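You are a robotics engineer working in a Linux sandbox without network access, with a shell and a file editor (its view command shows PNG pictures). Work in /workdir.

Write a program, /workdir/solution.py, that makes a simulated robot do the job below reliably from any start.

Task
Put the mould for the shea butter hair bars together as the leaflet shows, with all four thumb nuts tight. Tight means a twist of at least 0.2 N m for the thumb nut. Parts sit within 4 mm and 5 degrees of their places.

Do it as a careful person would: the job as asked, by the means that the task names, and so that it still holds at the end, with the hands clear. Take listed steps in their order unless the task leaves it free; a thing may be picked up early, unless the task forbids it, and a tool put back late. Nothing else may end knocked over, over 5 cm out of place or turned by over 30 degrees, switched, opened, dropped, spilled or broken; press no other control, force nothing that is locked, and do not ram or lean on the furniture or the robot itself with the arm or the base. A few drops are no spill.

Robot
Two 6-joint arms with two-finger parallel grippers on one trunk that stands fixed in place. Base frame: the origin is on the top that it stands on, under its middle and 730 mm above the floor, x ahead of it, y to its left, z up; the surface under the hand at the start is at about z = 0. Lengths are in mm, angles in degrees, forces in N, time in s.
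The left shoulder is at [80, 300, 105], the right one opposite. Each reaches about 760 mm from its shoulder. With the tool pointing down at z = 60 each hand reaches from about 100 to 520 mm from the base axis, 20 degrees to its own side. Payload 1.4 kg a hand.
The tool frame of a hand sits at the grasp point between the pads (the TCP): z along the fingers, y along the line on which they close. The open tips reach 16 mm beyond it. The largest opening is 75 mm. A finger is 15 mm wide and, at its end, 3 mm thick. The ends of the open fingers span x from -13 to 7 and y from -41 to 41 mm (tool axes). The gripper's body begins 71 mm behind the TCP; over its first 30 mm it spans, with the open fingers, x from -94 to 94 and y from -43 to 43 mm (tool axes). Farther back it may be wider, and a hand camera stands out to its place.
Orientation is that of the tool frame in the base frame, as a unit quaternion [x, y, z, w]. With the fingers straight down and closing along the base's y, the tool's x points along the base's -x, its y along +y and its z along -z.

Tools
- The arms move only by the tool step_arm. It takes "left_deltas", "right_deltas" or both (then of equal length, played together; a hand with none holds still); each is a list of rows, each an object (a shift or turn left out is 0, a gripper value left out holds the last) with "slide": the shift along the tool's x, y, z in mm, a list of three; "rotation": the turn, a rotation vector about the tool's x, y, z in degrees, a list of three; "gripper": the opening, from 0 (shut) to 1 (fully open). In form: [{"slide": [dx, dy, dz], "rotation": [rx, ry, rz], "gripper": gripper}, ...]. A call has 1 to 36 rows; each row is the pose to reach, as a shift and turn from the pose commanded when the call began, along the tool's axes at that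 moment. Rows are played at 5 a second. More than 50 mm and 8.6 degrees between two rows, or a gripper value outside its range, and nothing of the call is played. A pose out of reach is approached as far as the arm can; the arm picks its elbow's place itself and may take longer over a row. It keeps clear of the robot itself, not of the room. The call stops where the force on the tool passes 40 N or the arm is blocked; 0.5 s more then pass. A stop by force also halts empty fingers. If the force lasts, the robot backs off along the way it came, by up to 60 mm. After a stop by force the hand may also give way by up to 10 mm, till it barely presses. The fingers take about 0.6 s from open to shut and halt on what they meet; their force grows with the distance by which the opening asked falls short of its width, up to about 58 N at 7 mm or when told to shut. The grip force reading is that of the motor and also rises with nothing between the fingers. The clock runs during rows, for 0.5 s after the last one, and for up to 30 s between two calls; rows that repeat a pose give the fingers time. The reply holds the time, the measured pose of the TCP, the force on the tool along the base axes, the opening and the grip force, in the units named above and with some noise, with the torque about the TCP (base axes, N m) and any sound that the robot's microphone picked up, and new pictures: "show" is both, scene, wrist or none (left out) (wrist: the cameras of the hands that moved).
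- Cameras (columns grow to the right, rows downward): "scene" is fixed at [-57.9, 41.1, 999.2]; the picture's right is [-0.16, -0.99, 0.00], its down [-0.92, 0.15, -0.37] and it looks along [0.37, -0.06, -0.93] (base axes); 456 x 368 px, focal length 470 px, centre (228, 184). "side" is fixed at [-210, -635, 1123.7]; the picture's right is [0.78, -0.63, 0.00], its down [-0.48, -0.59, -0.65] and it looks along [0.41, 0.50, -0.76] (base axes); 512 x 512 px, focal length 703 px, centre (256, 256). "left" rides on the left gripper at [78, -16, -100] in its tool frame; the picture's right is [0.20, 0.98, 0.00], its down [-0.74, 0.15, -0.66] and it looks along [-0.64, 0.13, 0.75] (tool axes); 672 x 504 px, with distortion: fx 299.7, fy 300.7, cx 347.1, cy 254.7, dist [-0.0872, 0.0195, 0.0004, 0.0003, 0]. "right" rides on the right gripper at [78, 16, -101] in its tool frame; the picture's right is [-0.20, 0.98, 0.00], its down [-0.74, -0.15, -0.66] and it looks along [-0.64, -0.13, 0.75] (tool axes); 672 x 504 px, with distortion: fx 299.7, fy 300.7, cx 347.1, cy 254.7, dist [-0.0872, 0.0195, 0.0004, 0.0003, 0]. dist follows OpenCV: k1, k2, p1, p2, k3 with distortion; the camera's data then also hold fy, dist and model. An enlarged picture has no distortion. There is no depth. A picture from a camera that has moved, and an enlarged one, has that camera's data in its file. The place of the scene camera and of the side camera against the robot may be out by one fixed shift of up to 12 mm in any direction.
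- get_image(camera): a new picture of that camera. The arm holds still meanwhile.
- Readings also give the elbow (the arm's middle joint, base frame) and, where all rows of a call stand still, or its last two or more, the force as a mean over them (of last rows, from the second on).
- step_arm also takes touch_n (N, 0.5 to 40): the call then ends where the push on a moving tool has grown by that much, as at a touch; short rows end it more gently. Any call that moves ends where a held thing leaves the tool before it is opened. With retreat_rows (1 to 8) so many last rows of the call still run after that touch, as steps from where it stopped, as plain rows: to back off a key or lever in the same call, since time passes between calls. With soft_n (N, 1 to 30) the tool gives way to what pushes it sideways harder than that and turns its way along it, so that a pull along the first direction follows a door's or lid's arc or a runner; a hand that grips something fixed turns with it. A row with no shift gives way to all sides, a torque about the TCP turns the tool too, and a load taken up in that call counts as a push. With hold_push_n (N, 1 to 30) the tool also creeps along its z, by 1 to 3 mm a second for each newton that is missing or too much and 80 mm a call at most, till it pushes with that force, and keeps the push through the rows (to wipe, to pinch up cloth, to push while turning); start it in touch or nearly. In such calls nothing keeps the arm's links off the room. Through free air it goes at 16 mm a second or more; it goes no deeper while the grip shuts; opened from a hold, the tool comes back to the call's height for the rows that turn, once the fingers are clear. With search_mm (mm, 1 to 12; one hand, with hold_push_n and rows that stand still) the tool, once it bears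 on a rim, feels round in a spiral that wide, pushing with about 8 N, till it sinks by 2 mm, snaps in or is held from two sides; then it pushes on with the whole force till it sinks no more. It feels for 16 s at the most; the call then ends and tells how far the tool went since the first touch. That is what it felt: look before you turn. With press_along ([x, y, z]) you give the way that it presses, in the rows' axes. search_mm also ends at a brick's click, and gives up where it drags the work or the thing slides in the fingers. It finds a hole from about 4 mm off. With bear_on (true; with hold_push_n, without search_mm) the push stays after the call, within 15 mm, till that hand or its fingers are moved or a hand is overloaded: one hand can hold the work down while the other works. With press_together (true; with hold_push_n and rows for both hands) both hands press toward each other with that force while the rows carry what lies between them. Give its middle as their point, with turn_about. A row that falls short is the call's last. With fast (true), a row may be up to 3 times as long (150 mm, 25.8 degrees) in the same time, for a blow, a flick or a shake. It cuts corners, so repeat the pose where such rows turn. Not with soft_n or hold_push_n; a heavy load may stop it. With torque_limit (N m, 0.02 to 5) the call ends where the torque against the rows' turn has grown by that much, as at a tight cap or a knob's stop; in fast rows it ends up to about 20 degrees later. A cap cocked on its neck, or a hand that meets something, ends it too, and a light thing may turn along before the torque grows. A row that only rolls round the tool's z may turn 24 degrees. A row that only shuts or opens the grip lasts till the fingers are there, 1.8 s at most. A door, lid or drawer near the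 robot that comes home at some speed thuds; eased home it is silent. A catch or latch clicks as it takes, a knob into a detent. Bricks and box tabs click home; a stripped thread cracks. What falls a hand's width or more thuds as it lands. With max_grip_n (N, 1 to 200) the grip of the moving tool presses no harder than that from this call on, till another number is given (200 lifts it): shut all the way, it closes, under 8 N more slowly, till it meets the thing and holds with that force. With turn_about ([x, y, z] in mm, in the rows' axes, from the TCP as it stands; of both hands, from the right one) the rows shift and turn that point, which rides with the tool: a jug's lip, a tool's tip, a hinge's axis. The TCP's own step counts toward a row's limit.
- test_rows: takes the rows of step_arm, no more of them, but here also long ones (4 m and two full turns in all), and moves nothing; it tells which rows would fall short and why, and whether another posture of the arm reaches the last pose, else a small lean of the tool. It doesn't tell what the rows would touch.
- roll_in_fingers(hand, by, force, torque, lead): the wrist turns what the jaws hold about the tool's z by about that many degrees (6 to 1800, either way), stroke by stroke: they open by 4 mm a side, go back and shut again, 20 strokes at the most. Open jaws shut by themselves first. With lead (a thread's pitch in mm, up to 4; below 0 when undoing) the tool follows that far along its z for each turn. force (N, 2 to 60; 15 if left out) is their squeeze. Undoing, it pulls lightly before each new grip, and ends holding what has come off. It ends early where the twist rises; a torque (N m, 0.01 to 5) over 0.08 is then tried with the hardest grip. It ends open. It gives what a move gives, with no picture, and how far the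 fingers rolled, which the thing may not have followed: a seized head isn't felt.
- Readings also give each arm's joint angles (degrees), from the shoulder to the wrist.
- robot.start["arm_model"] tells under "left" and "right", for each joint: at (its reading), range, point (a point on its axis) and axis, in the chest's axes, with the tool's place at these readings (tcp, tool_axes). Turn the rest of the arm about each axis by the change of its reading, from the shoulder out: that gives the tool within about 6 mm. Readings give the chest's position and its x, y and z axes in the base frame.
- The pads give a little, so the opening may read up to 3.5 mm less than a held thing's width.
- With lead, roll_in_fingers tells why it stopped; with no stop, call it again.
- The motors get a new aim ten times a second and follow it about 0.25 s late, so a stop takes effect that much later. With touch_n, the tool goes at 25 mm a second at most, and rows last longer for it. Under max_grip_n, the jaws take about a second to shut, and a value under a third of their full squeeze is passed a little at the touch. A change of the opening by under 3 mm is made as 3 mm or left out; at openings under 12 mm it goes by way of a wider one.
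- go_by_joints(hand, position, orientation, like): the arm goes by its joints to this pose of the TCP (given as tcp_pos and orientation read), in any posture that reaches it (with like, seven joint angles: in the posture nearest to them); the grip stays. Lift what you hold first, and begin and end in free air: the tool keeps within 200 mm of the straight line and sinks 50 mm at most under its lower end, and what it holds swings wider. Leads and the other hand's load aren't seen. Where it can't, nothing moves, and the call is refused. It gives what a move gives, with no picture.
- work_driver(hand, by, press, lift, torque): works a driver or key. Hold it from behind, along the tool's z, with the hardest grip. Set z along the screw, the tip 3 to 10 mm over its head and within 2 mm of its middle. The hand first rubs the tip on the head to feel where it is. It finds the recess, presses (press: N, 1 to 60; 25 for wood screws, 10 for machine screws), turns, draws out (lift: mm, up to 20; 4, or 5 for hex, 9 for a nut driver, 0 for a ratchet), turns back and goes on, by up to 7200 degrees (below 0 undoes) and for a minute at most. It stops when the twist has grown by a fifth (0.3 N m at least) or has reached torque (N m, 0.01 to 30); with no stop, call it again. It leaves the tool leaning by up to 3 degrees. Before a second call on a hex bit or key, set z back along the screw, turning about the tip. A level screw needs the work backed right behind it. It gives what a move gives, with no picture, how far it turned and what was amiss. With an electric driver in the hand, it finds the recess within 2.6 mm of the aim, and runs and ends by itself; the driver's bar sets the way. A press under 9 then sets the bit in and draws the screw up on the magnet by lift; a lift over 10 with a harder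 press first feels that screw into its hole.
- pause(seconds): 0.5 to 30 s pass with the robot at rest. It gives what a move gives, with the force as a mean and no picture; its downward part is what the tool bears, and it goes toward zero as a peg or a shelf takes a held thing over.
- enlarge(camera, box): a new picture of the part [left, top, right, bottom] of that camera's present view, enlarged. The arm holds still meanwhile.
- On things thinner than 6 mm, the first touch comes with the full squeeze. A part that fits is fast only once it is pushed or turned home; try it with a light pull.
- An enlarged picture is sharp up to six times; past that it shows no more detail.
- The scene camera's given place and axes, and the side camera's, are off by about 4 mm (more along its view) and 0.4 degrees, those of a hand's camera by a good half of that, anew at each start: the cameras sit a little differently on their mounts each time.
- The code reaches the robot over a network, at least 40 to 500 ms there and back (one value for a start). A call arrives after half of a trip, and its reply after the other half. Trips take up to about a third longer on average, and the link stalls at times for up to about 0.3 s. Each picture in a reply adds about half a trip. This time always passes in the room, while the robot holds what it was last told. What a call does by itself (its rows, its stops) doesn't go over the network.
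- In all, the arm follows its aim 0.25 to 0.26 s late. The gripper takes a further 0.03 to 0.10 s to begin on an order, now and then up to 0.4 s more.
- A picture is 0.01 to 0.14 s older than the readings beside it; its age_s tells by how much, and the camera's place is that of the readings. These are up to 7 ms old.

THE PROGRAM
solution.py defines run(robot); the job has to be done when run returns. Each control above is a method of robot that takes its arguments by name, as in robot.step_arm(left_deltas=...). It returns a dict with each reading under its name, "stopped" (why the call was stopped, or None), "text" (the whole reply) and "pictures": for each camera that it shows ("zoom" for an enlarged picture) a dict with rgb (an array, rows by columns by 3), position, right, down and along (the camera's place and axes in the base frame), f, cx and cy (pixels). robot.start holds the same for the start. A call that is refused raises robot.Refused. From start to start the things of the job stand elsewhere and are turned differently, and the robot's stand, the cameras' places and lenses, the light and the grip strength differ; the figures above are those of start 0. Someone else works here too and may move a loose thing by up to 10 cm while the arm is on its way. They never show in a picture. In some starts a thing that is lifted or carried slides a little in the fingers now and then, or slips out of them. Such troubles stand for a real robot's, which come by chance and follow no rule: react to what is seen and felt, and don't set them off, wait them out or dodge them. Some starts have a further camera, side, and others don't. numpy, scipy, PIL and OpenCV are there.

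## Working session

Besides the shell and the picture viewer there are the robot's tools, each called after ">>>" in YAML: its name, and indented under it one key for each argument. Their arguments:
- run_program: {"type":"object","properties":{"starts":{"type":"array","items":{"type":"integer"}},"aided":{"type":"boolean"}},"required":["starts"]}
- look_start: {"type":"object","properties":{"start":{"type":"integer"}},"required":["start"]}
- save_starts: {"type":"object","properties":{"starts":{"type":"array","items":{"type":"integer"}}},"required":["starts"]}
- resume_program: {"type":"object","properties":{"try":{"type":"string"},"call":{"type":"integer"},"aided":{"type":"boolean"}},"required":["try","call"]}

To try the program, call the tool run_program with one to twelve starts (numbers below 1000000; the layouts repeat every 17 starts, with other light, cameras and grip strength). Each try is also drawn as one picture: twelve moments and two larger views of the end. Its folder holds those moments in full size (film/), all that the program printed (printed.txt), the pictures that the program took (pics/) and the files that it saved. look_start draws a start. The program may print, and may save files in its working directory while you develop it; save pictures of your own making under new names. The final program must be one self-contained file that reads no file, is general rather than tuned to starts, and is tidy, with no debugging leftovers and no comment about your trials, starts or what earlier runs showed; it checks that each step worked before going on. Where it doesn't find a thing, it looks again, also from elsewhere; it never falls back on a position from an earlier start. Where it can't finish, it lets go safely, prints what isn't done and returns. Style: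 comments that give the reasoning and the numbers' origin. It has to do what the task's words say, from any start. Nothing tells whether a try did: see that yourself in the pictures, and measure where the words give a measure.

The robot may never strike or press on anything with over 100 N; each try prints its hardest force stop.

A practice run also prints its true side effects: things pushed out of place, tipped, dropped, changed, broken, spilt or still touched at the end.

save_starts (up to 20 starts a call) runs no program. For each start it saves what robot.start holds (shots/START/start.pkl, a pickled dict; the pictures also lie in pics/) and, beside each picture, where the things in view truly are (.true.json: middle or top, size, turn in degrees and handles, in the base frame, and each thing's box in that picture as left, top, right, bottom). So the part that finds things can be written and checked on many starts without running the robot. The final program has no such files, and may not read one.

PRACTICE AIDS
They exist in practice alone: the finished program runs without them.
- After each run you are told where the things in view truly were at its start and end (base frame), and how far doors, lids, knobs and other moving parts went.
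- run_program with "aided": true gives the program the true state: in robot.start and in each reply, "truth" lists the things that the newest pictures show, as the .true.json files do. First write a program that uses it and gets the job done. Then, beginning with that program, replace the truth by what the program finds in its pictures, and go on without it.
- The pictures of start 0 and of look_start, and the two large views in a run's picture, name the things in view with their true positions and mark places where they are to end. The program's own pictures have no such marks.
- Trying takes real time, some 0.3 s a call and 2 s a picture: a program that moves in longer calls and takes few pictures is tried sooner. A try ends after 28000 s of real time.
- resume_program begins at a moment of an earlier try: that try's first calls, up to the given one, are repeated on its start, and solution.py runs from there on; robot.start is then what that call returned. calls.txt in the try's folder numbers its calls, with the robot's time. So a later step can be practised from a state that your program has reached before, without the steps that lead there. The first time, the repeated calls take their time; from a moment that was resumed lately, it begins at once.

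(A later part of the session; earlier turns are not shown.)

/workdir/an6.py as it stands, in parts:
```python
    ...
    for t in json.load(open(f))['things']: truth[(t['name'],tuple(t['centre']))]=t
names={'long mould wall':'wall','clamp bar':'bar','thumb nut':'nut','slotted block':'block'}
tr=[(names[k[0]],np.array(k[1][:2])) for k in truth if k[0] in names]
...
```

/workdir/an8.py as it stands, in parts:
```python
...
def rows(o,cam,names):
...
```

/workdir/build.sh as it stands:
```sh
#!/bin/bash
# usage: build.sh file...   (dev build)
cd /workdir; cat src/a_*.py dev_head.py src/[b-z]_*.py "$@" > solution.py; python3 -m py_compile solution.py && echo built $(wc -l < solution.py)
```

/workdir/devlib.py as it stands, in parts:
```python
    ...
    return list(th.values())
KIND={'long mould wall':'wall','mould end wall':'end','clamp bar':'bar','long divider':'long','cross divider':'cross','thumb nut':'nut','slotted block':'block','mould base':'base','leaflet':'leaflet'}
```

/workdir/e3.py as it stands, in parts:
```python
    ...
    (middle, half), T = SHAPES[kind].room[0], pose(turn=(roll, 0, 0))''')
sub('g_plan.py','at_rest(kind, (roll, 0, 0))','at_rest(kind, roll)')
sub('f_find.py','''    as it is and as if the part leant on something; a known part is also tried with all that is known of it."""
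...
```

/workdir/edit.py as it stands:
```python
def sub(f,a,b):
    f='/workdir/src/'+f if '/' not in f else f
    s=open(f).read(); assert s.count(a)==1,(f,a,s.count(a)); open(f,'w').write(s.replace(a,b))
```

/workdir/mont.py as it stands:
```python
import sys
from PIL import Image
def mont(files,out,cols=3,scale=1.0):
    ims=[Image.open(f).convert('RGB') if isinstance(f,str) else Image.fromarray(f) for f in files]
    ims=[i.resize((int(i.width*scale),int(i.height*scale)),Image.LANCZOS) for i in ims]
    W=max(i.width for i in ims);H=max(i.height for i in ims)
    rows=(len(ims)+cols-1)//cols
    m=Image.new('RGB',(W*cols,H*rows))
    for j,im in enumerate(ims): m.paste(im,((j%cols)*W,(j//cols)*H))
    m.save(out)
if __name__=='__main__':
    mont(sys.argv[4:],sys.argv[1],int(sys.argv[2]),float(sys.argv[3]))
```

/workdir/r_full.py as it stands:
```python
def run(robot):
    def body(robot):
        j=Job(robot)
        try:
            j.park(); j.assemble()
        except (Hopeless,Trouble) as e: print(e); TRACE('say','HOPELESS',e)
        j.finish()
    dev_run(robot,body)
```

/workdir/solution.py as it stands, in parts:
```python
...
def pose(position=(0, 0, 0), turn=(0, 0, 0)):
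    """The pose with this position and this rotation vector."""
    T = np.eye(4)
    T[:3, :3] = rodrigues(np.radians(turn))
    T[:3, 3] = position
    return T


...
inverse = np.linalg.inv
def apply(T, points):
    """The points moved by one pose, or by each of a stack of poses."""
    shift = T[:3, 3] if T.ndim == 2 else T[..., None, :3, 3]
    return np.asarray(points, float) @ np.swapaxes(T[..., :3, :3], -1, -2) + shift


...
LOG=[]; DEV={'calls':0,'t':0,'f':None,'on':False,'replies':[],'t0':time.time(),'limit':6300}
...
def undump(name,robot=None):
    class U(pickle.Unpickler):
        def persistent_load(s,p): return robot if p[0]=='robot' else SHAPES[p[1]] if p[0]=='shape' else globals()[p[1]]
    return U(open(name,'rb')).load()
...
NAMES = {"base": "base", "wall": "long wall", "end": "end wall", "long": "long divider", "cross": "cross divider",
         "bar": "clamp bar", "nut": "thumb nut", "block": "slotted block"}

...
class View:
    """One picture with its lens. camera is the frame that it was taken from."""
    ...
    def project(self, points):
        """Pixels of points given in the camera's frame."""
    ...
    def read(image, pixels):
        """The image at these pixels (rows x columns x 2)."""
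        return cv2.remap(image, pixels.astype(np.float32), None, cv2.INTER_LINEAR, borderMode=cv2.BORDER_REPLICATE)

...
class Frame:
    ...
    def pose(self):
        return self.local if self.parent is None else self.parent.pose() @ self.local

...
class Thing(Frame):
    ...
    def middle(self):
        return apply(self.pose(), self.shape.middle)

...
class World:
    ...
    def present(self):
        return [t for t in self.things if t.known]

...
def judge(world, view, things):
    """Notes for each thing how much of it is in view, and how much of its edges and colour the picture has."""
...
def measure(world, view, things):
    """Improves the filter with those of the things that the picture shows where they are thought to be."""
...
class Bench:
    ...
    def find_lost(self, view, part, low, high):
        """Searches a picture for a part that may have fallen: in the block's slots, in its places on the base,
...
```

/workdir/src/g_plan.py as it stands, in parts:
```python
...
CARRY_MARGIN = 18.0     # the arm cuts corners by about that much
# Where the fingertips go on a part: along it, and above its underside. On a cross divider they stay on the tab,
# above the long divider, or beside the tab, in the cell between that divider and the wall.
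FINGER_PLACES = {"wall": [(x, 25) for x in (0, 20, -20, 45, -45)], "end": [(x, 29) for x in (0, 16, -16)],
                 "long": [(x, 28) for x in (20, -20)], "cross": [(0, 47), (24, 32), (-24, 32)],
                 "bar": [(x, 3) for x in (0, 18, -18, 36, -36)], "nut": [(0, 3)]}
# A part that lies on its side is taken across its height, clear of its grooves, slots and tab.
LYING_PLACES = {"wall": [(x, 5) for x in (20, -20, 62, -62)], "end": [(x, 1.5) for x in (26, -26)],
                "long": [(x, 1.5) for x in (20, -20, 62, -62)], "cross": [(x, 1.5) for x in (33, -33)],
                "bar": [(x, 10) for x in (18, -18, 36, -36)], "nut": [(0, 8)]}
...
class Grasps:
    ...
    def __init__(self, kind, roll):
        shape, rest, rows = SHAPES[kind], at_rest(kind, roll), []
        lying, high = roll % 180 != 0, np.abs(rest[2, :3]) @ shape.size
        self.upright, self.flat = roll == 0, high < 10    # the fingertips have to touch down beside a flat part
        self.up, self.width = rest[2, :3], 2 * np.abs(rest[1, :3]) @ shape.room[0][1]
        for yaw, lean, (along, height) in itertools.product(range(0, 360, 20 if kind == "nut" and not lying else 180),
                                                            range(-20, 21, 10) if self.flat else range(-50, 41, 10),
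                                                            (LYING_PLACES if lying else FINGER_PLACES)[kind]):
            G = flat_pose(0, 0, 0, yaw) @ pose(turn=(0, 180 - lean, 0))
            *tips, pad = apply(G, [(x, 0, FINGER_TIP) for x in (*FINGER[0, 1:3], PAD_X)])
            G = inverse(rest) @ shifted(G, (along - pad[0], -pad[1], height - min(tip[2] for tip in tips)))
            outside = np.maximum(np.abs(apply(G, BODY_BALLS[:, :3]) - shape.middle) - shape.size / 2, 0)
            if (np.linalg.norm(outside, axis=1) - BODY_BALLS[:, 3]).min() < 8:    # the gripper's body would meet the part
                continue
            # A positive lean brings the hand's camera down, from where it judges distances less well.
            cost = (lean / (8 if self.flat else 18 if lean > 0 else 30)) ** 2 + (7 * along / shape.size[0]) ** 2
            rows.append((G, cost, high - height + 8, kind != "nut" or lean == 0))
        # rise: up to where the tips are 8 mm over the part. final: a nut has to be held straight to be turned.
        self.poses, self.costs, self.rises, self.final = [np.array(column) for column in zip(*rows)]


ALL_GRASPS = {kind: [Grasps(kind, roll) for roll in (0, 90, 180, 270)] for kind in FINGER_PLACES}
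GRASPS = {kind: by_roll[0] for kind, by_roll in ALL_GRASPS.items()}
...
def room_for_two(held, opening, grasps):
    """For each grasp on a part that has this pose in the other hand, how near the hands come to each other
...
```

```bash
cd /workdir; cat > e4.py <<'EOF'
from edit import sub
sub('g_plan.py','''"nut": [(0, 3)]}
''','''"nut": [(0, 3), (0, 9.5)]}
''')
sub('g_plan.py','''        for yaw, lean, (along, height) in itertools.product(range(0, 360, 20 if kind == "nut" and not lying else 180),
                                                            range(-20, 21, 10) if self.flat else range(-50, 41, 10),
                                                            (LYING_PLACES if lying else FINGER_PLACES)[kind]):
''','''        places = LYING_PLACES[kind] if lying else HUB_UP_PLACES if kind == "nut" and roll else FINGER_PLACES[kind]
        for yaw, lean, (along, height) in itertools.product(range(0, 360, 20 if kind == "nut" and not lying else 180),
                                                            range(-20, 21, 10) if self.flat else range(-50, 41, 10), places):
''')
sub('g_plan.py','''            rows.append((G, cost, high - height + 8, kind != "nut" or lean == 0))
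''','''            shallow = kind == "nut" and height > 9
            rows.append((G, cost + 3 * shallow, high - height + 8, kind != "nut" or not (lean or shallow)))
''')
sub('g_plan.py','''PAD_X = ''','''HUB_UP_PLACES = [(0, 4.5)]    # two hands have room on a nut only if each takes no more than half of its disc
PAD_X = ''')
EOF
python3 e4.py; ./build.sh r_full.py; cat > t24.py <<'EOF'
import sys,glob
exec(open('solution.py').read())
from mont import mont
for r in (1,2):
    gs=ALL_GRASPS['nut'][r]; g=np.argmin(gs.costs); gaps=room_for_two(inverse(gs.poses[g]),gs.width,GRASPS['nut']); print(r,np.sort(gaps)[::-1][:8])
ims=[]; NAME={'wall':'long mould wall','end':'mould end wall','long':'long divider','cross':'cross divider','bar':'clamp bar','nut':'thumb nut'}
for f in sorted(sum([glob.glob(p) for p in sys.argv[1:]],[])):
    j,arm,part,point,pic,truth=undump(f); j.lost={part:part.pose()}; j.empty=[]
    for t in j.world.things: t.evidence=0
    view=View(pic,arm.camera); t0=time.time(); LOG.clear()
    measure(j.world,view,[t for t in j.world.present() if t.kind!='leaflet'])
    j.find_lost(view,part,point[:2]-170,point[:2]+170)
    tr=[np.array(t.get('middle',t.get('top'))) for t in truth if t['name']==NAME[part.kind]] if truth else []
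    s=f[5:]
    if part.known:
        m=part.middle(); d=min([m-t for t in tr],key=np.linalg.norm) if tr else None
        ch=sorted([(l[-1],l[2][:3,2].round(1).tolist(),l[4]) for l in LOG if l[0]=='choice' and l[6]>0.42 and l[5]>=12],key=lambda x:-x[0])
        judge(j.world,view,[part]); mk=view.marks; im=view.rgb.copy()
        print(s,'off',d,'z %.1f'%m[2],'up',part.pose()[:3,2].round(2).tolist(),'match %.2f'%part.match,'ev',[round(float(c[0]),1) for c in ch[:5]],'%.1fs'%(time.time()-t0))
        for u,fo in zip(mk.pixels[mk.on_edge],mk.found[mk.on_edge]): cv2.circle(im,(int(u[0]*16),int(u[1]*16)),12,(0,255,0) if fo>.5 else (255,0,0),-1,cv2.LINE_AA,4)
        c=view.project(apply(inverse(arm.camera.pose()),m))
    else:
        print(s,'NOT FOUND',[t-point for t in tr if np.linalg.norm(t-point)<200],'%.1fs'%(time.time()-t0)); im=view.rgb.copy(); c=view.project(apply(inverse(arm.camera.pose()),point))
    c=np.clip(c,(130,130),(672-130,504-130)).astype(int); im=im[c[1]-130:c[1]+130,c[0]-130:c[0]+130].copy(); cv2.putText(im,s[4:-4].replace('snap',''),(2,12),0,0.45,(255,255,255)); ims.append(im)
mont(ims,'v/m.png',7,1.0)
EOF
python3 t24.py 'runs/018_*/snap*R_[12].pkl'
```

```text
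built 2560
1 [3.7 3.5 3.4 3.3 3.3 3.2 2.9 2.9]
2 [7.3 7.3 6.9 6.9 6.9 6.9 6.8 6.8]Traceback (most recent call last):
  File "/workdir/t24.py", line 16, in <module>
    m=part.middle(); d=min([m-t for t in tr],key=np.linalg.norm) if tr else None
                            ~^~
TypeError: unsupported operand type(s) for -: 'float' and 'NoneType'
```

```bash
cd /workdir; ls; wc -l src/*.py; cat t24.py; cat build.sh
```

```text
__pycache__
a.txt
an1.py
an10.py
an11.py
an12.py
an13.py
an2.py
an3.py
an4.py
an5.py
an6.py
an7.py
an8.py
an9.py
b.txt
build.sh
bundle.py
bundle2.py
chk.py
crop.py
dev_draw.py
dev_hand.py
dev_head.py
dev_search0.py
devlib.py
e1.py
e2.py
e3.py
e4.py
edit.py
exp1.py
exp2.py
exp3.py
exp4.py
exp_base.py
layouts.pkl
log11.pkl
m1.py
m2.py
mem.txt
mklay.py
monitor.sh
mont.py
names.py
old
pics
plot.py
r_drop.py
r_drop2.py
r_exp5.py
r_full.py
r_mix.py
r_nut.py
r_survey.py
replay.py
runs
shots
show.py
solution.py
src
start0
t1.py
t10.py
t11.py
t12.py
t13.py
t14.py
t15.py
t16.py
t17.py
t18.py
t19.py
t2.py
t20.py
t21.py
t22.py
t23.py
t24.py
t3.py
t4.py
t5.py
t6.py
t7.py
t8.py
t9.py
tl.py
v
   170 src/a_geom.py
   215 src/b_shapes.py
   159 src/c_sight.py
   305 src/d_world.py
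   318 src/e_arm.py
   170 src/f_find.py
   199 src/g_plan.py
   282 src/h_survey.py
   673 src/i_job.py
  2491 total
import sys,glob
exec(open('solution.py').read())
from mont import mont
for r in (1,2):
    gs=ALL_GRASPS['nut'][r]; g=np.argmin(gs.costs); gaps=room_for_two(inverse(gs.poses[g]),gs.width,GRASPS['nut']); print(r,np.sort(gaps)[::-1][:8])
ims=[]; NAME={'wall':'long mould wall','end':'mould end wall','long':'long divider','cross':'cross divider','bar':'clamp bar','nut':'thumb nut'}
for f in sorted(sum([glob.glob(p) for p in sys.argv[1:]],[])):
    j,arm,part,point,pic,truth=undump(f); j.lost={part:part.pose()}; j.empty=[]
    for t in j.world.things: t.evidence=0
    view=View(pic,arm.camera); t0=time.time(); LOG.clear()
    measure(j.world,view,[t for t in j.world.present() if t.kind!='leaflet'])
    j.find_lost(view,part,point[:2]-170,point[:2]+170)
    tr=[np.array(t.get('middle',t.get('top'))) for t in truth if t['name']==NAME[part.kind]] if truth else []
    s=f[5:]
    if part.known:
        m=part.middle(); d=min([m-t for t in tr],key=np.linalg.norm) if tr else None
        ch=sorted([(l[-1],l[2][:3,2].round(1).tolist(),l[4]) for l in LOG if l[0]=='choice' and l[6]>0.42 and l[5]>=12],key=lambda x:-x[0])
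        judge(j.world,view,[part]); mk=view.marks; im=view.rgb.copy()
        print(s,'off',d,'z %.1f'%m[2],'up',part.pose()[:3,2].round(2).tolist(),'match %.2f'%part.match,'ev',[round(float(c[0]),1) for c in ch[:5]],'%.1fs'%(time.time()-t0))
        for u,fo in zip(mk.pixels[mk.on_edge],mk.found[mk.on_edge]): cv2.circle(im,(int(u[0]*16),int(u[1]*16)),12,(0,255,0) if fo>.5 else (255,0,0),-1,cv2.LINE_AA,4)
        c=view.project(apply(inverse(arm.camera.pose()),m))
    else:
        print(s,'NOT FOUND',[t-point for t in tr if np.linalg.norm(t-point)<200],'%.1fs'%(time.time()-t0)); im=view.rgb.copy(); c=view.project(apply(inverse(arm.camera.pose()),point))
    c=np.clip(c,(130,130),(672-130,504-130)).astype(int); im=im[c[1]-130:c[1]+130,c[0]-130:c[0]+130].copy(); cv2.putText(im,s[4:-4].replace('snap',''),(2,12),0,0.45,(255,255,255)); ims.append(im)
mont(ims,'v/m.png',7,1.0)
#!/bin/bash
# usage: build.sh file...   (dev build)
cd /workdir; cat src/a_*.py dev_head.py src/[b-z]_*.py "$@" > solution.py; python3 -m py_compile solution.py && echo built $(wc -l < solution.py)
```

```bash
cd /workdir; cat src/a_*.py src/b_*.py
```

```text
import contextlib
import itertools
import math
import numpy as np
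import cv2
from scipy.linalg import block_diag
from scipy.spatial import ConvexHull
from scipy.spatial.distance import cdist
from scipy.spatial.transform import Rotation

# ----------------------------------------------------------------------------------------------
# Poses are 4 x 4 matrices; lengths are in mm and angles in degrees unless a name says radians.
# ----------------------------------------------------------------------------------------------
UP = np.array([0.0, 0.0, 1.0])


class Trouble(Exception):
    """A step did not work; the message says what was seen or felt."""


class Hopeless(Exception):
    """Trying again would not help."""


class Stopped(Trouble):
    """The robot ended a move before its last row."""


def unit(v):
    v = np.asarray(v, float)
    return v / np.linalg.norm(v)


def wrap(angle, period=360.0):
    return (angle + period / 2) % period - period / 2


def rodrigues(rotvec_rad):
    return cv2.Rodrigues(np.asarray(rotvec_rad, float).reshape(3, 1))[0]


def pose(position=(0, 0, 0), turn=(0, 0, 0)):
    """The pose with this position and this rotation vector."""
    T = np.eye(4)
    T[:3, :3] = rodrigues(np.radians(turn))
    T[:3, 3] = position
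    return T


def flat_pose(x, y, z, yaw):
    return pose((x, y, z), (0, 0, yaw))


inverse = np.linalg.inv


def apply(T, points):
    """The points moved by one pose, or by each of a stack of poses."""
    shift = T[:3, 3] if T.ndim == 2 else T[..., None, :3, 3]
    return np.asarray(points, float) @ np.swapaxes(T[..., :3, :3], -1, -2) + shift


def turn_of(T):
    """The rotation vector of a pose or of a rotation matrix."""
    return Rotation.from_matrix(T[..., :3, :3]).as_rotvec(degrees=True)


def yaw_of(T):
    return math.degrees(math.atan2(T[1, 0], T[0, 0]))


def tilt_of(T):
    return math.degrees(math.acos(min(1.0, max(-1.0, T[2, 2]))))


def shifted(T, by):
    out = T.copy()
    out[..., :3, 3] += by
    return out


def blend(A, B, share):
    """The pose that lies this share of the way from A to B."""
    out = A @ pose(turn=share * turn_of(inverse(A) @ B))
    out[:3, 3] = (1 - share) * A[:3, 3] + share * B[:3, 3]
    return out


def gap(A, B):
    """Distance and angle between two poses."""
    return np.linalg.norm(A[:3, 3] - B[:3, 3]), np.linalg.norm(turn_of(inverse(A) @ B))


def ramp(value, off, on):
    """0 at off and beyond, 1 at on and beyond."""
    return np.clip((value - off) / (on - off), 0, 1)


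def cross(a, b):
    """np.cross without its overhead."""
    return np.stack([a[..., 1] * b[..., 2] - a[..., 2] * b[..., 1],
                     a[..., 2] * b[..., 0] - a[..., 0] * b[..., 2],
                     a[..., 0] * b[..., 1] - a[..., 1] * b[..., 0]], -1)


def skew(v):
    return np.array([[0, -v[2], v[1]], [v[2], 0, -v[0]], [-v[1], v[0], 0]])


def jacobian(chain, point):
    """How a point that rides with the tool shifts (mm) and turns (degrees) per degree of each joint."""
    _, points, axes = chain
    return np.vstack([math.radians(1) * cross(axes, point - points).T, axes.T])


class Kinematics:
    """One arm as robot.start["arm_model"] describes it: a turning base, three joints that bend in its
    upright plane, one that swings the hand sideways and one that rolls it. Takes stacks of postures too."""
    REAL = [0, 1, 3, 4, 5, 6]                     # the third reading belongs to no joint
    SQUARE = np.array([0, 0, 90, 0, 90, 0.0])     # the upper arm upright, the hand level and straight ahead

    def __init__(self, model, chest):
        self.zero = np.array(model["at"])[self.REAL]
        self.low, self.high = np.array(model["range"])[self.REAL].T
        self.points = np.array(model["point"])[self.REAL] + chest
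        self.axes = np.array([unit(model["axis"][i]) for i in self.REAL])
        self.skews = np.array([skew(a) for a in self.axes])
        self.tool = pose(np.array(model["tcp"]) + chest, turn_of(np.array(model["tool_axes"]).T))
        self.base = self.points[0, :2]
        tool, points, axes = self.chain(self.SQUARE)
        self.signs = np.round(axes[range(6), [2, 1, 1, 1, 2, 0]])
        wrist = np.array([points[4, 0], self.base[1], points[5, 2]])    # where the last two axes cross
        self.wrist, self.level = apply(inverse(tool), wrist), tool[:3, :3]
        in_plane = [complex(p[0] - self.base[0], p[2]) for p in (*points[1:4], wrist)]
        self.shoulder, (self.upper, self.fore, self.palm) = in_plane[0], np.diff(in_plane)

    def chain(self, q):
        """The tool's pose, a point on each joint's axis, and those axes."""
        a = np.radians(q - self.zero)[..., None, None]
        turns = np.eye(3) + np.sin(a) * self.skews + (1 - np.cos(a)) * (self.skews @ self.skews)
        links = np.zeros(turns.shape[:-2] + (4, 4))
        links[..., :3, :3], links[..., 3, 3] = turns, 1
        links[..., :3, 3] = self.points - (turns @ self.points[..., None])[..., 0]
        for i in range(1, 6):
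            links[..., i, :, :] = links[..., i - 1, :, :] @ links[..., i, :, :]
        turns = links[..., :3, :3]
        return (links[..., 5, :, :] @ self.tool, (turns @ self.points[..., None])[..., 0] + links[..., :3, 3],
                (turns @ self.axes[..., None])[..., 0])

    def forward(self, q):
        return self.chain(q)[0]

    def solve(self, T):
        """The elbow-up posture for a tool pose, whatever the joints' ranges; NaN where it is out of reach."""
        wrist = T[..., :3, :3] @ self.wrist + T[..., :3, 3]
        out = wrist[..., 0] - self.base[0] + 1j * (wrist[..., 1] - self.base[1])
        R = T[..., :3, :3] @ self.level.T
        flat = (R[..., 0, :] + 1j * R[..., 1, :]) * np.exp(-1j * np.angle(out))[..., None]
        # With the base's turn taken out, R is a pitch about y, a swing about z and a roll about x.
        pitch = np.arctan2(-R[..., 2, 0], flat.real[..., 0])
        swing = np.arcsin(np.clip(flat.imag[..., 0], -1, 1))
        roll = np.arctan2(-flat.imag[..., 2], flat.imag[..., 1])
        span = abs(out) + 1j * wrist[..., 2] - self.palm * np.exp(-1j * pitch) - self.shoulder
        a, b = abs(self.upper), abs(self.fore)
        cosine = (abs(span) ** 2 - a * a - b * b) / (2 * a * b)
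        bend = np.arccos(np.where(abs(cosine) <= 1, cosine, np.nan))
        shoulder = np.angle(self.upper / span) - np.arctan2(b * np.sin(bend), a + b * np.cos(bend))
        elbow = bend - np.angle(self.upper / self.fore)
        turns = np.stack([np.angle(out), shoulder, elbow, pitch - shoulder - elbow, swing, roll], -1)
        return self.SQUARE + self.signs * np.degrees(turns)


# ----------------------------------------------------------------------------------------------
# The shapes of the things. Each has its origin in the middle of its underside, x along its length.
# The sizes are measured on close pictures of the parts.
# ----------------------------------------------------------------------------------------------
PLATE, FEET = (233.8, 141.5, 14.1), 2.5    # the plate's height includes its feet
STUD_X, STUD_Y, STUD_TOP, STUD_RADIUS = 97.45, 55.25, 80.9, 2.7
THREAD_FOOT = 69.5                # the studs are bright and threaded from here up
HOLE_RADIUS = 3.55
WALL, END, LONG, CROSS = (222.0, 19.85, 45.0), (96.0, 8.0, 45.0), (166.0, 3.05, 44.0), (96.0, 3.05, 60.0)
CELL, END_X = 40.85, 84.3         # from the middle of the mould to the outer cross dividers and to the end walls
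BAR, NUT, BLOCK = (134.0, 27.8, 14.0), (26.2, 26.2, 15.2), (212.0, 184.2, 15.8)
HUB, HUB_RADIUS = 5.5, 6.5        # a nut's knurled disc stands this high on its narrower hub
LEAFLET, LEAFLET_SLOPE = (420.0, 297.0, 3.0), 62.0    # an A3 board on an easel
# The block has a slot every 36 mm, whose floor is 5 mm above the table.
RACK = [(kind, flat_pose(36 * i - 90, 0, 5, -90)) for i, kind in enumerate(["cross"] * 3 + ["end"] * 2 + ["long"])]
FLOOR = PLATE[2]
RIM = FLOOR + WALL[2]
# The leaflet's steps with the places on the base. The walls' grooves (at their -y) face inward.
STEPS = {
    "wall": [flat_pose(0, side * STUD_Y, FLOOR, 90 - 90 * side) for side in (1, -1)],
    "end": [flat_pose(side * END_X, 0, FLOOR, -90 * side) for side in (1, -1)],
    "long": [flat_pose(0, 0, FLOOR, 0)],
    "cross": [flat_pose(x, 0, FLOOR, 90) for x in (0, -CELL, CELL)],
    "bar": [flat_pose(side * STUD_X, 0, RIM, 90) for side in (1, -1)],
    "nut": [flat_pose(x, y, RIM + BAR[2], 0) for x in (-STUD_X, STUD_X) for y in (-STUD_Y, STUD_Y)]}
NAMES = {"base": "base", "wall": "long wall", "end": "end wall", "long": "long divider", "cross": "cross divider",
         "bar": "clamp bar", "nut": "thumb nut", "block": "slotted block"}


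def box_planes(low, high):
    """A box as the planes [normal, offset] that bound it: inside, normal . p <= offset."""
    return np.c_[np.vstack([np.eye(3), -np.eye(3)]), np.r_[high, -np.array(low, float)]]


def post_planes(x, y, radius, foot, top):
    a = np.radians(np.arange(0, 360, 36.0))
    sides = np.c_[np.cos(a), np.sin(a), 0 * a, radius + x * np.cos(a) + y * np.sin(a)]
    return np.vstack([sides, [0, 0, 1, top], [0, 0, -1, -foot]])


def hull_planes(corners):
    return np.unique(np.round(ConvexHull(corners).equations, 6), axis=0) * [1, 1, 1, -1]


def stacked(solids):
    """Convex solids in one array; those with fewer planes repeat their first."""
    most = max(len(s) for s in solids)
    return np.array([np.vstack([s] + [s[:1]] * (most - len(s))) for s in solids])


def rectangle(length, width):
    return [(-length / 2, -width / 2), (length / 2, -width / 2), (length / 2, width / 2), (-length / 2, width / 2)]


def prism_edges(outline, axis, low, high):
    """Edges as start, end and the normals of the two faces that meet there. The outline runs
    anticlockwise, in (x, y) for the axis z and in (x, z) for the axis y."""
    u, v, w = np.eye(3)[[0, 1, 2] if axis == "z" else [0, 2, 1]]
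    corners = [a * u + b * v for a, b in outline]
    sides = list(zip(corners, corners[1:] + corners[:1]))
    ways = [unit(b - a) for a, b in sides]
    normals = [(d @ v) * u - (d @ u) * v for d in ways]
    edges = []
    for i, (a, b) in enumerate(sides):
        edges += [(a + low * w, b + low * w, normals[i], -w), (a + high * w, b + high * w, normals[i], w)]
        if ways[i - 1] @ normals[i] > 0.5:    # a hollow corner shows no edge
            edges.append((a + low * w, a + high * w, normals[i - 1], normals[i]))
    return edges


class Shape:
    """What a camera can see of a thing, what the thing hides, and the room that it takes."""

    def __init__(self, colour, size):
        self.colour, self.size = colour, np.array(size)
        self.middle = self.size * UP / 2
        self.edges = []
        self.rims = []       # level circles: x, y, z, radius, a post's "end" or "foot" or a "hole", facing up (1) or down
        self.posts = []      # upright cylinders: x, y, radius, foot, top
        self.spots = []      # points on the faces, with their normals
        self.notches = []    # the middles of the grooves' mouths
        self.solids = []
        self.room = [(self.middle, self.size / 2)]    # boxes as middle and half size

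    def box(self, low, high):
        """Adds a solid box with spots on its faces."""
        self.solids.append(box_planes(low, high))
        spacing = max(8.0, self.size[1] / 10)
        grid = [np.linspace(a, b, 2 * max(1, int((b - a) / spacing)) + 1)[1::2] for a, b in zip(low, high)]
        for axis in range(3):
            for side, at in ((-1, low[axis]), (1, high[axis])):
                face = [[at] if i == axis else grid[i] for i in range(3)]
                self.spots += [(p, side * np.eye(3)[axis]) for p in itertools.product(*face)]

    def finish(self):
        self.edges = np.array(self.edges, float).reshape(-1, 4, 3)
        self.spots = np.array(self.spots, float).reshape(-1, 2, 3)
        self.solids = stacked(self.solids)
        self.bounds = box_planes(np.min([m - h for m, h in self.room], 0), np.max([m + h for m, h in self.room], 0))
        return self


def holes(hole_x, high):
    return [(x, 0, z, HOLE_RADIUS, "hole", up) for x in (-hole_x, hole_x) for z, up in ((high, 1), (0, -1))] if hole_x else []


def slab(colour, size, hole_x=None, feet=0.0):
    shape = Shape(colour, size)
    shape.edges = prism_edges(rectangle(*size[:2]), "z", feet, size[2])
    shape.box(shape.middle - shape.size / 2 + feet * UP, shape.middle + shape.size / 2)
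    shape.rims = holes(hole_x, size[2])
    return shape


def grooved_wall(colour, size, grooves, hole_x=None):
    """A wall with upright grooves (middle, width) in its face at -y; they are 4.6 deep and flare by 1.3 at the top."""
    length, thick, high = size
    front, floor = -thick / 2, 4.6 - thick / 2

    def outline(flare):
        corners = rectangle(length, thick)
        notches = [(x + side * (width / 2 + flare), y) for x, width in grooves
                   for side, y in ((-1, front), (-1, floor), (1, floor), (1, front))]
        return prism_edges(corners[:1] + notches + corners[1:], "z", 0, high)

    shape = Shape(colour, size)
    shape.edges = [wide if wide[3][2] > 0 else narrow for narrow, wide in zip(outline(0), outline(1.3))]
    shape.box((-length / 2, floor, 0), (length / 2, thick / 2, high))
    ends = [-length / 2] + [x + side * width / 2 for x, width in grooves for side in (-1, 1)] + [length / 2]
    for a, b in zip(ends[::2], ends[1::2]):
        shape.box((a, front, 0), (b, floor, high))
    shape.rims = holes(hole_x, high)
    shape.notches = [(x, front + 2, high) for x, _ in grooves]
    return shape


def sheet(colour, size, right_half, boxes):
    """An upright sheet from the right half of its outline in (x, z), filled by boxes (x0, x1, z0, z1)."""
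    shape, half = Shape(colour, size), size[1] / 2
    shape.edges = prism_edges(right_half + [(-x, z) for x, z in right_half[::-1]], "y", -half, half)
    for x0, x1, z0, z1 in boxes:
        shape.box((x0, -half, z0), (x1, half, z1))
    return shape


def base_shape():
    shape = slab("grey", PLATE, feet=FEET)
    for x, y in itertools.product((-STUD_X, STUD_X), (-STUD_Y, STUD_Y)):
        shape.posts.append((x, y, STUD_RADIUS, PLATE[2], STUD_TOP - 1))
        shape.rims += [(x, y, STUD_TOP - 1.4, STUD_RADIUS, "end", 1)]    # below the tip's chamfer
        shape.rims += [(x, y, z, STUD_RADIUS, "foot", 1) for z in (THREAD_FOOT, PLATE[2] + 0.05)]
        shape.solids.append(post_planes(x, y, STUD_RADIUS, PLATE[2], STUD_TOP))
        shape.room.append((np.array([x, y, STUD_TOP / 2]), np.array([STUD_RADIUS, STUD_RADIUS, STUD_TOP / 2])))
    return shape


def long_shape():
    """Three slots, 4 wide and chamfered by 2, reach from the top down to a height of 21."""
    end, _, high = LONG
    slot = [(4, high), (2, high - 2), (2, 21), (-2, 21), (-2, high - 2), (-4, high)]
    ribs = [(-end / 2, -CELL - 2), (2 - CELL, -2), (2, CELL - 2), (CELL + 2, end / 2)]
    return sheet("grey", LONG, [(end / 2, 0), (end / 2, high)] + [(CELL + x, z) for x, z in slot] + slot[:3],
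                 [(-end / 2, end / 2, 0, 21)] + [(a, b, 21, high) for a, b in ribs])


def cross_shape():
    """One slot reaches from below up to 22.5; a tab, 32 wide, stands on the shoulders, which are 44 high."""
    end, top = CROSS[0] / 2, CROSS[2]
    shape = sheet("gold", CROSS, [(2, 22.5), (2, 2), (4, 0), (end, 0), (end, 44), (16, 44), (16, top - 4), (12, top)],
                  [(-end, -2, 0, 22.5), (2, end, 0, 22.5), (-end, end, 22.5, 44), (-16, 16, 44, top - 2)])
    shape.room = [(22 * UP, np.array([end, 1.5, 22])), (top / 2 * UP, np.array([16, 1.5, top / 2]))]
    return shape


def nut_shape():
    shape, radius, high = Shape("gold", NUT), NUT[0] / 2, NUT[2]
    shape.posts = [(0, 0, radius, HUB, high), (0, 0, HUB_RADIUS, 0, HUB)]
    shape.solids = [post_planes(0, 0, radius - 0.3, HUB, high), post_planes(0, 0, HUB_RADIUS - 0.3, 0, HUB)]
    shape.rims = [(0, 0, *rim) for rim in ((high, radius, "end", 1), (HUB, radius, "end", -1), (HUB, HUB_RADIUS, "foot", -1),
                                           (0, HUB_RADIUS, "end", -1), (high, 3.0, "hole", 1), (0, 3.0, "hole", -1))]
    for a in np.radians(np.arange(0, 360, 20)):
        out = np.array([math.cos(a), math.sin(a), 0])
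        shape.spots += [(6.5 * out + high * UP, UP), (10.5 * out + high * UP, UP), (10.5 * out + HUB * UP, -UP),
                        (radius * out + (high + HUB) / 2 * UP, out)]
    return shape


def hand_shape(mirror):
    """The outline of the open hand as its own camera sees it, in the tool's frame: the back and the front of each
    finger, the rail, and a carriage on it. The right hand is the mirror image of the left."""
    lines = [[(7.2, -37.2, 16), (-9.1, -37.1, 13.7), (-46.1, -38.5, -39.8)],
             [(7.3, -39.7, 16), (7.7, -44.5, -12.3), (8.5, -58.7, -47.9)],
             [(7.2, 37.4, 15.8), (-6.4, 37.6, 15.6), (-46.3, 37.5, -39.7)],
             [(7.5, 39.6, 16), (7.8, 44.2, -12), (8.2, 58.7, -47.8)],
             [(2.2, -32, -70.3), (2, 2, -70.2)], [(9.2, 10, -64), (8.9, 17, -63.8)]]
    shape = Shape("grey", (1, 1, 1))
    shape.edges = np.array([(a, b, (1, 0, 0), (-1, 0, 0)) for line in lines for a, b in zip(line, line[1:])]) * (1, mirror, 1)
    shape.solids = [box_planes((0, 0, 0), (0, 0, 0))]
    return shape


SHAPES = {kind: shape.finish() for kind, shape in {
    "base": base_shape(),
    "wall": grooved_wall("wood", WALL, [(-END_X, 9.2), (-CELL, 4), (0, 4), (CELL, 4), (END_X, 9.2)], STUD_X),
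    "end": grooved_wall("brown", END, [(0, 4)]),
    "long": long_shape(),
    "cross": cross_shape(),
    "bar": slab("teal", BAR, STUD_Y),
    "nut": nut_shape(),
    "block": slab("warm", BLOCK),
    "leaflet": slab("bright", LEAFLET),
    "left": hand_shape(1),
    "right": hand_shape(-1)}.items()}
```

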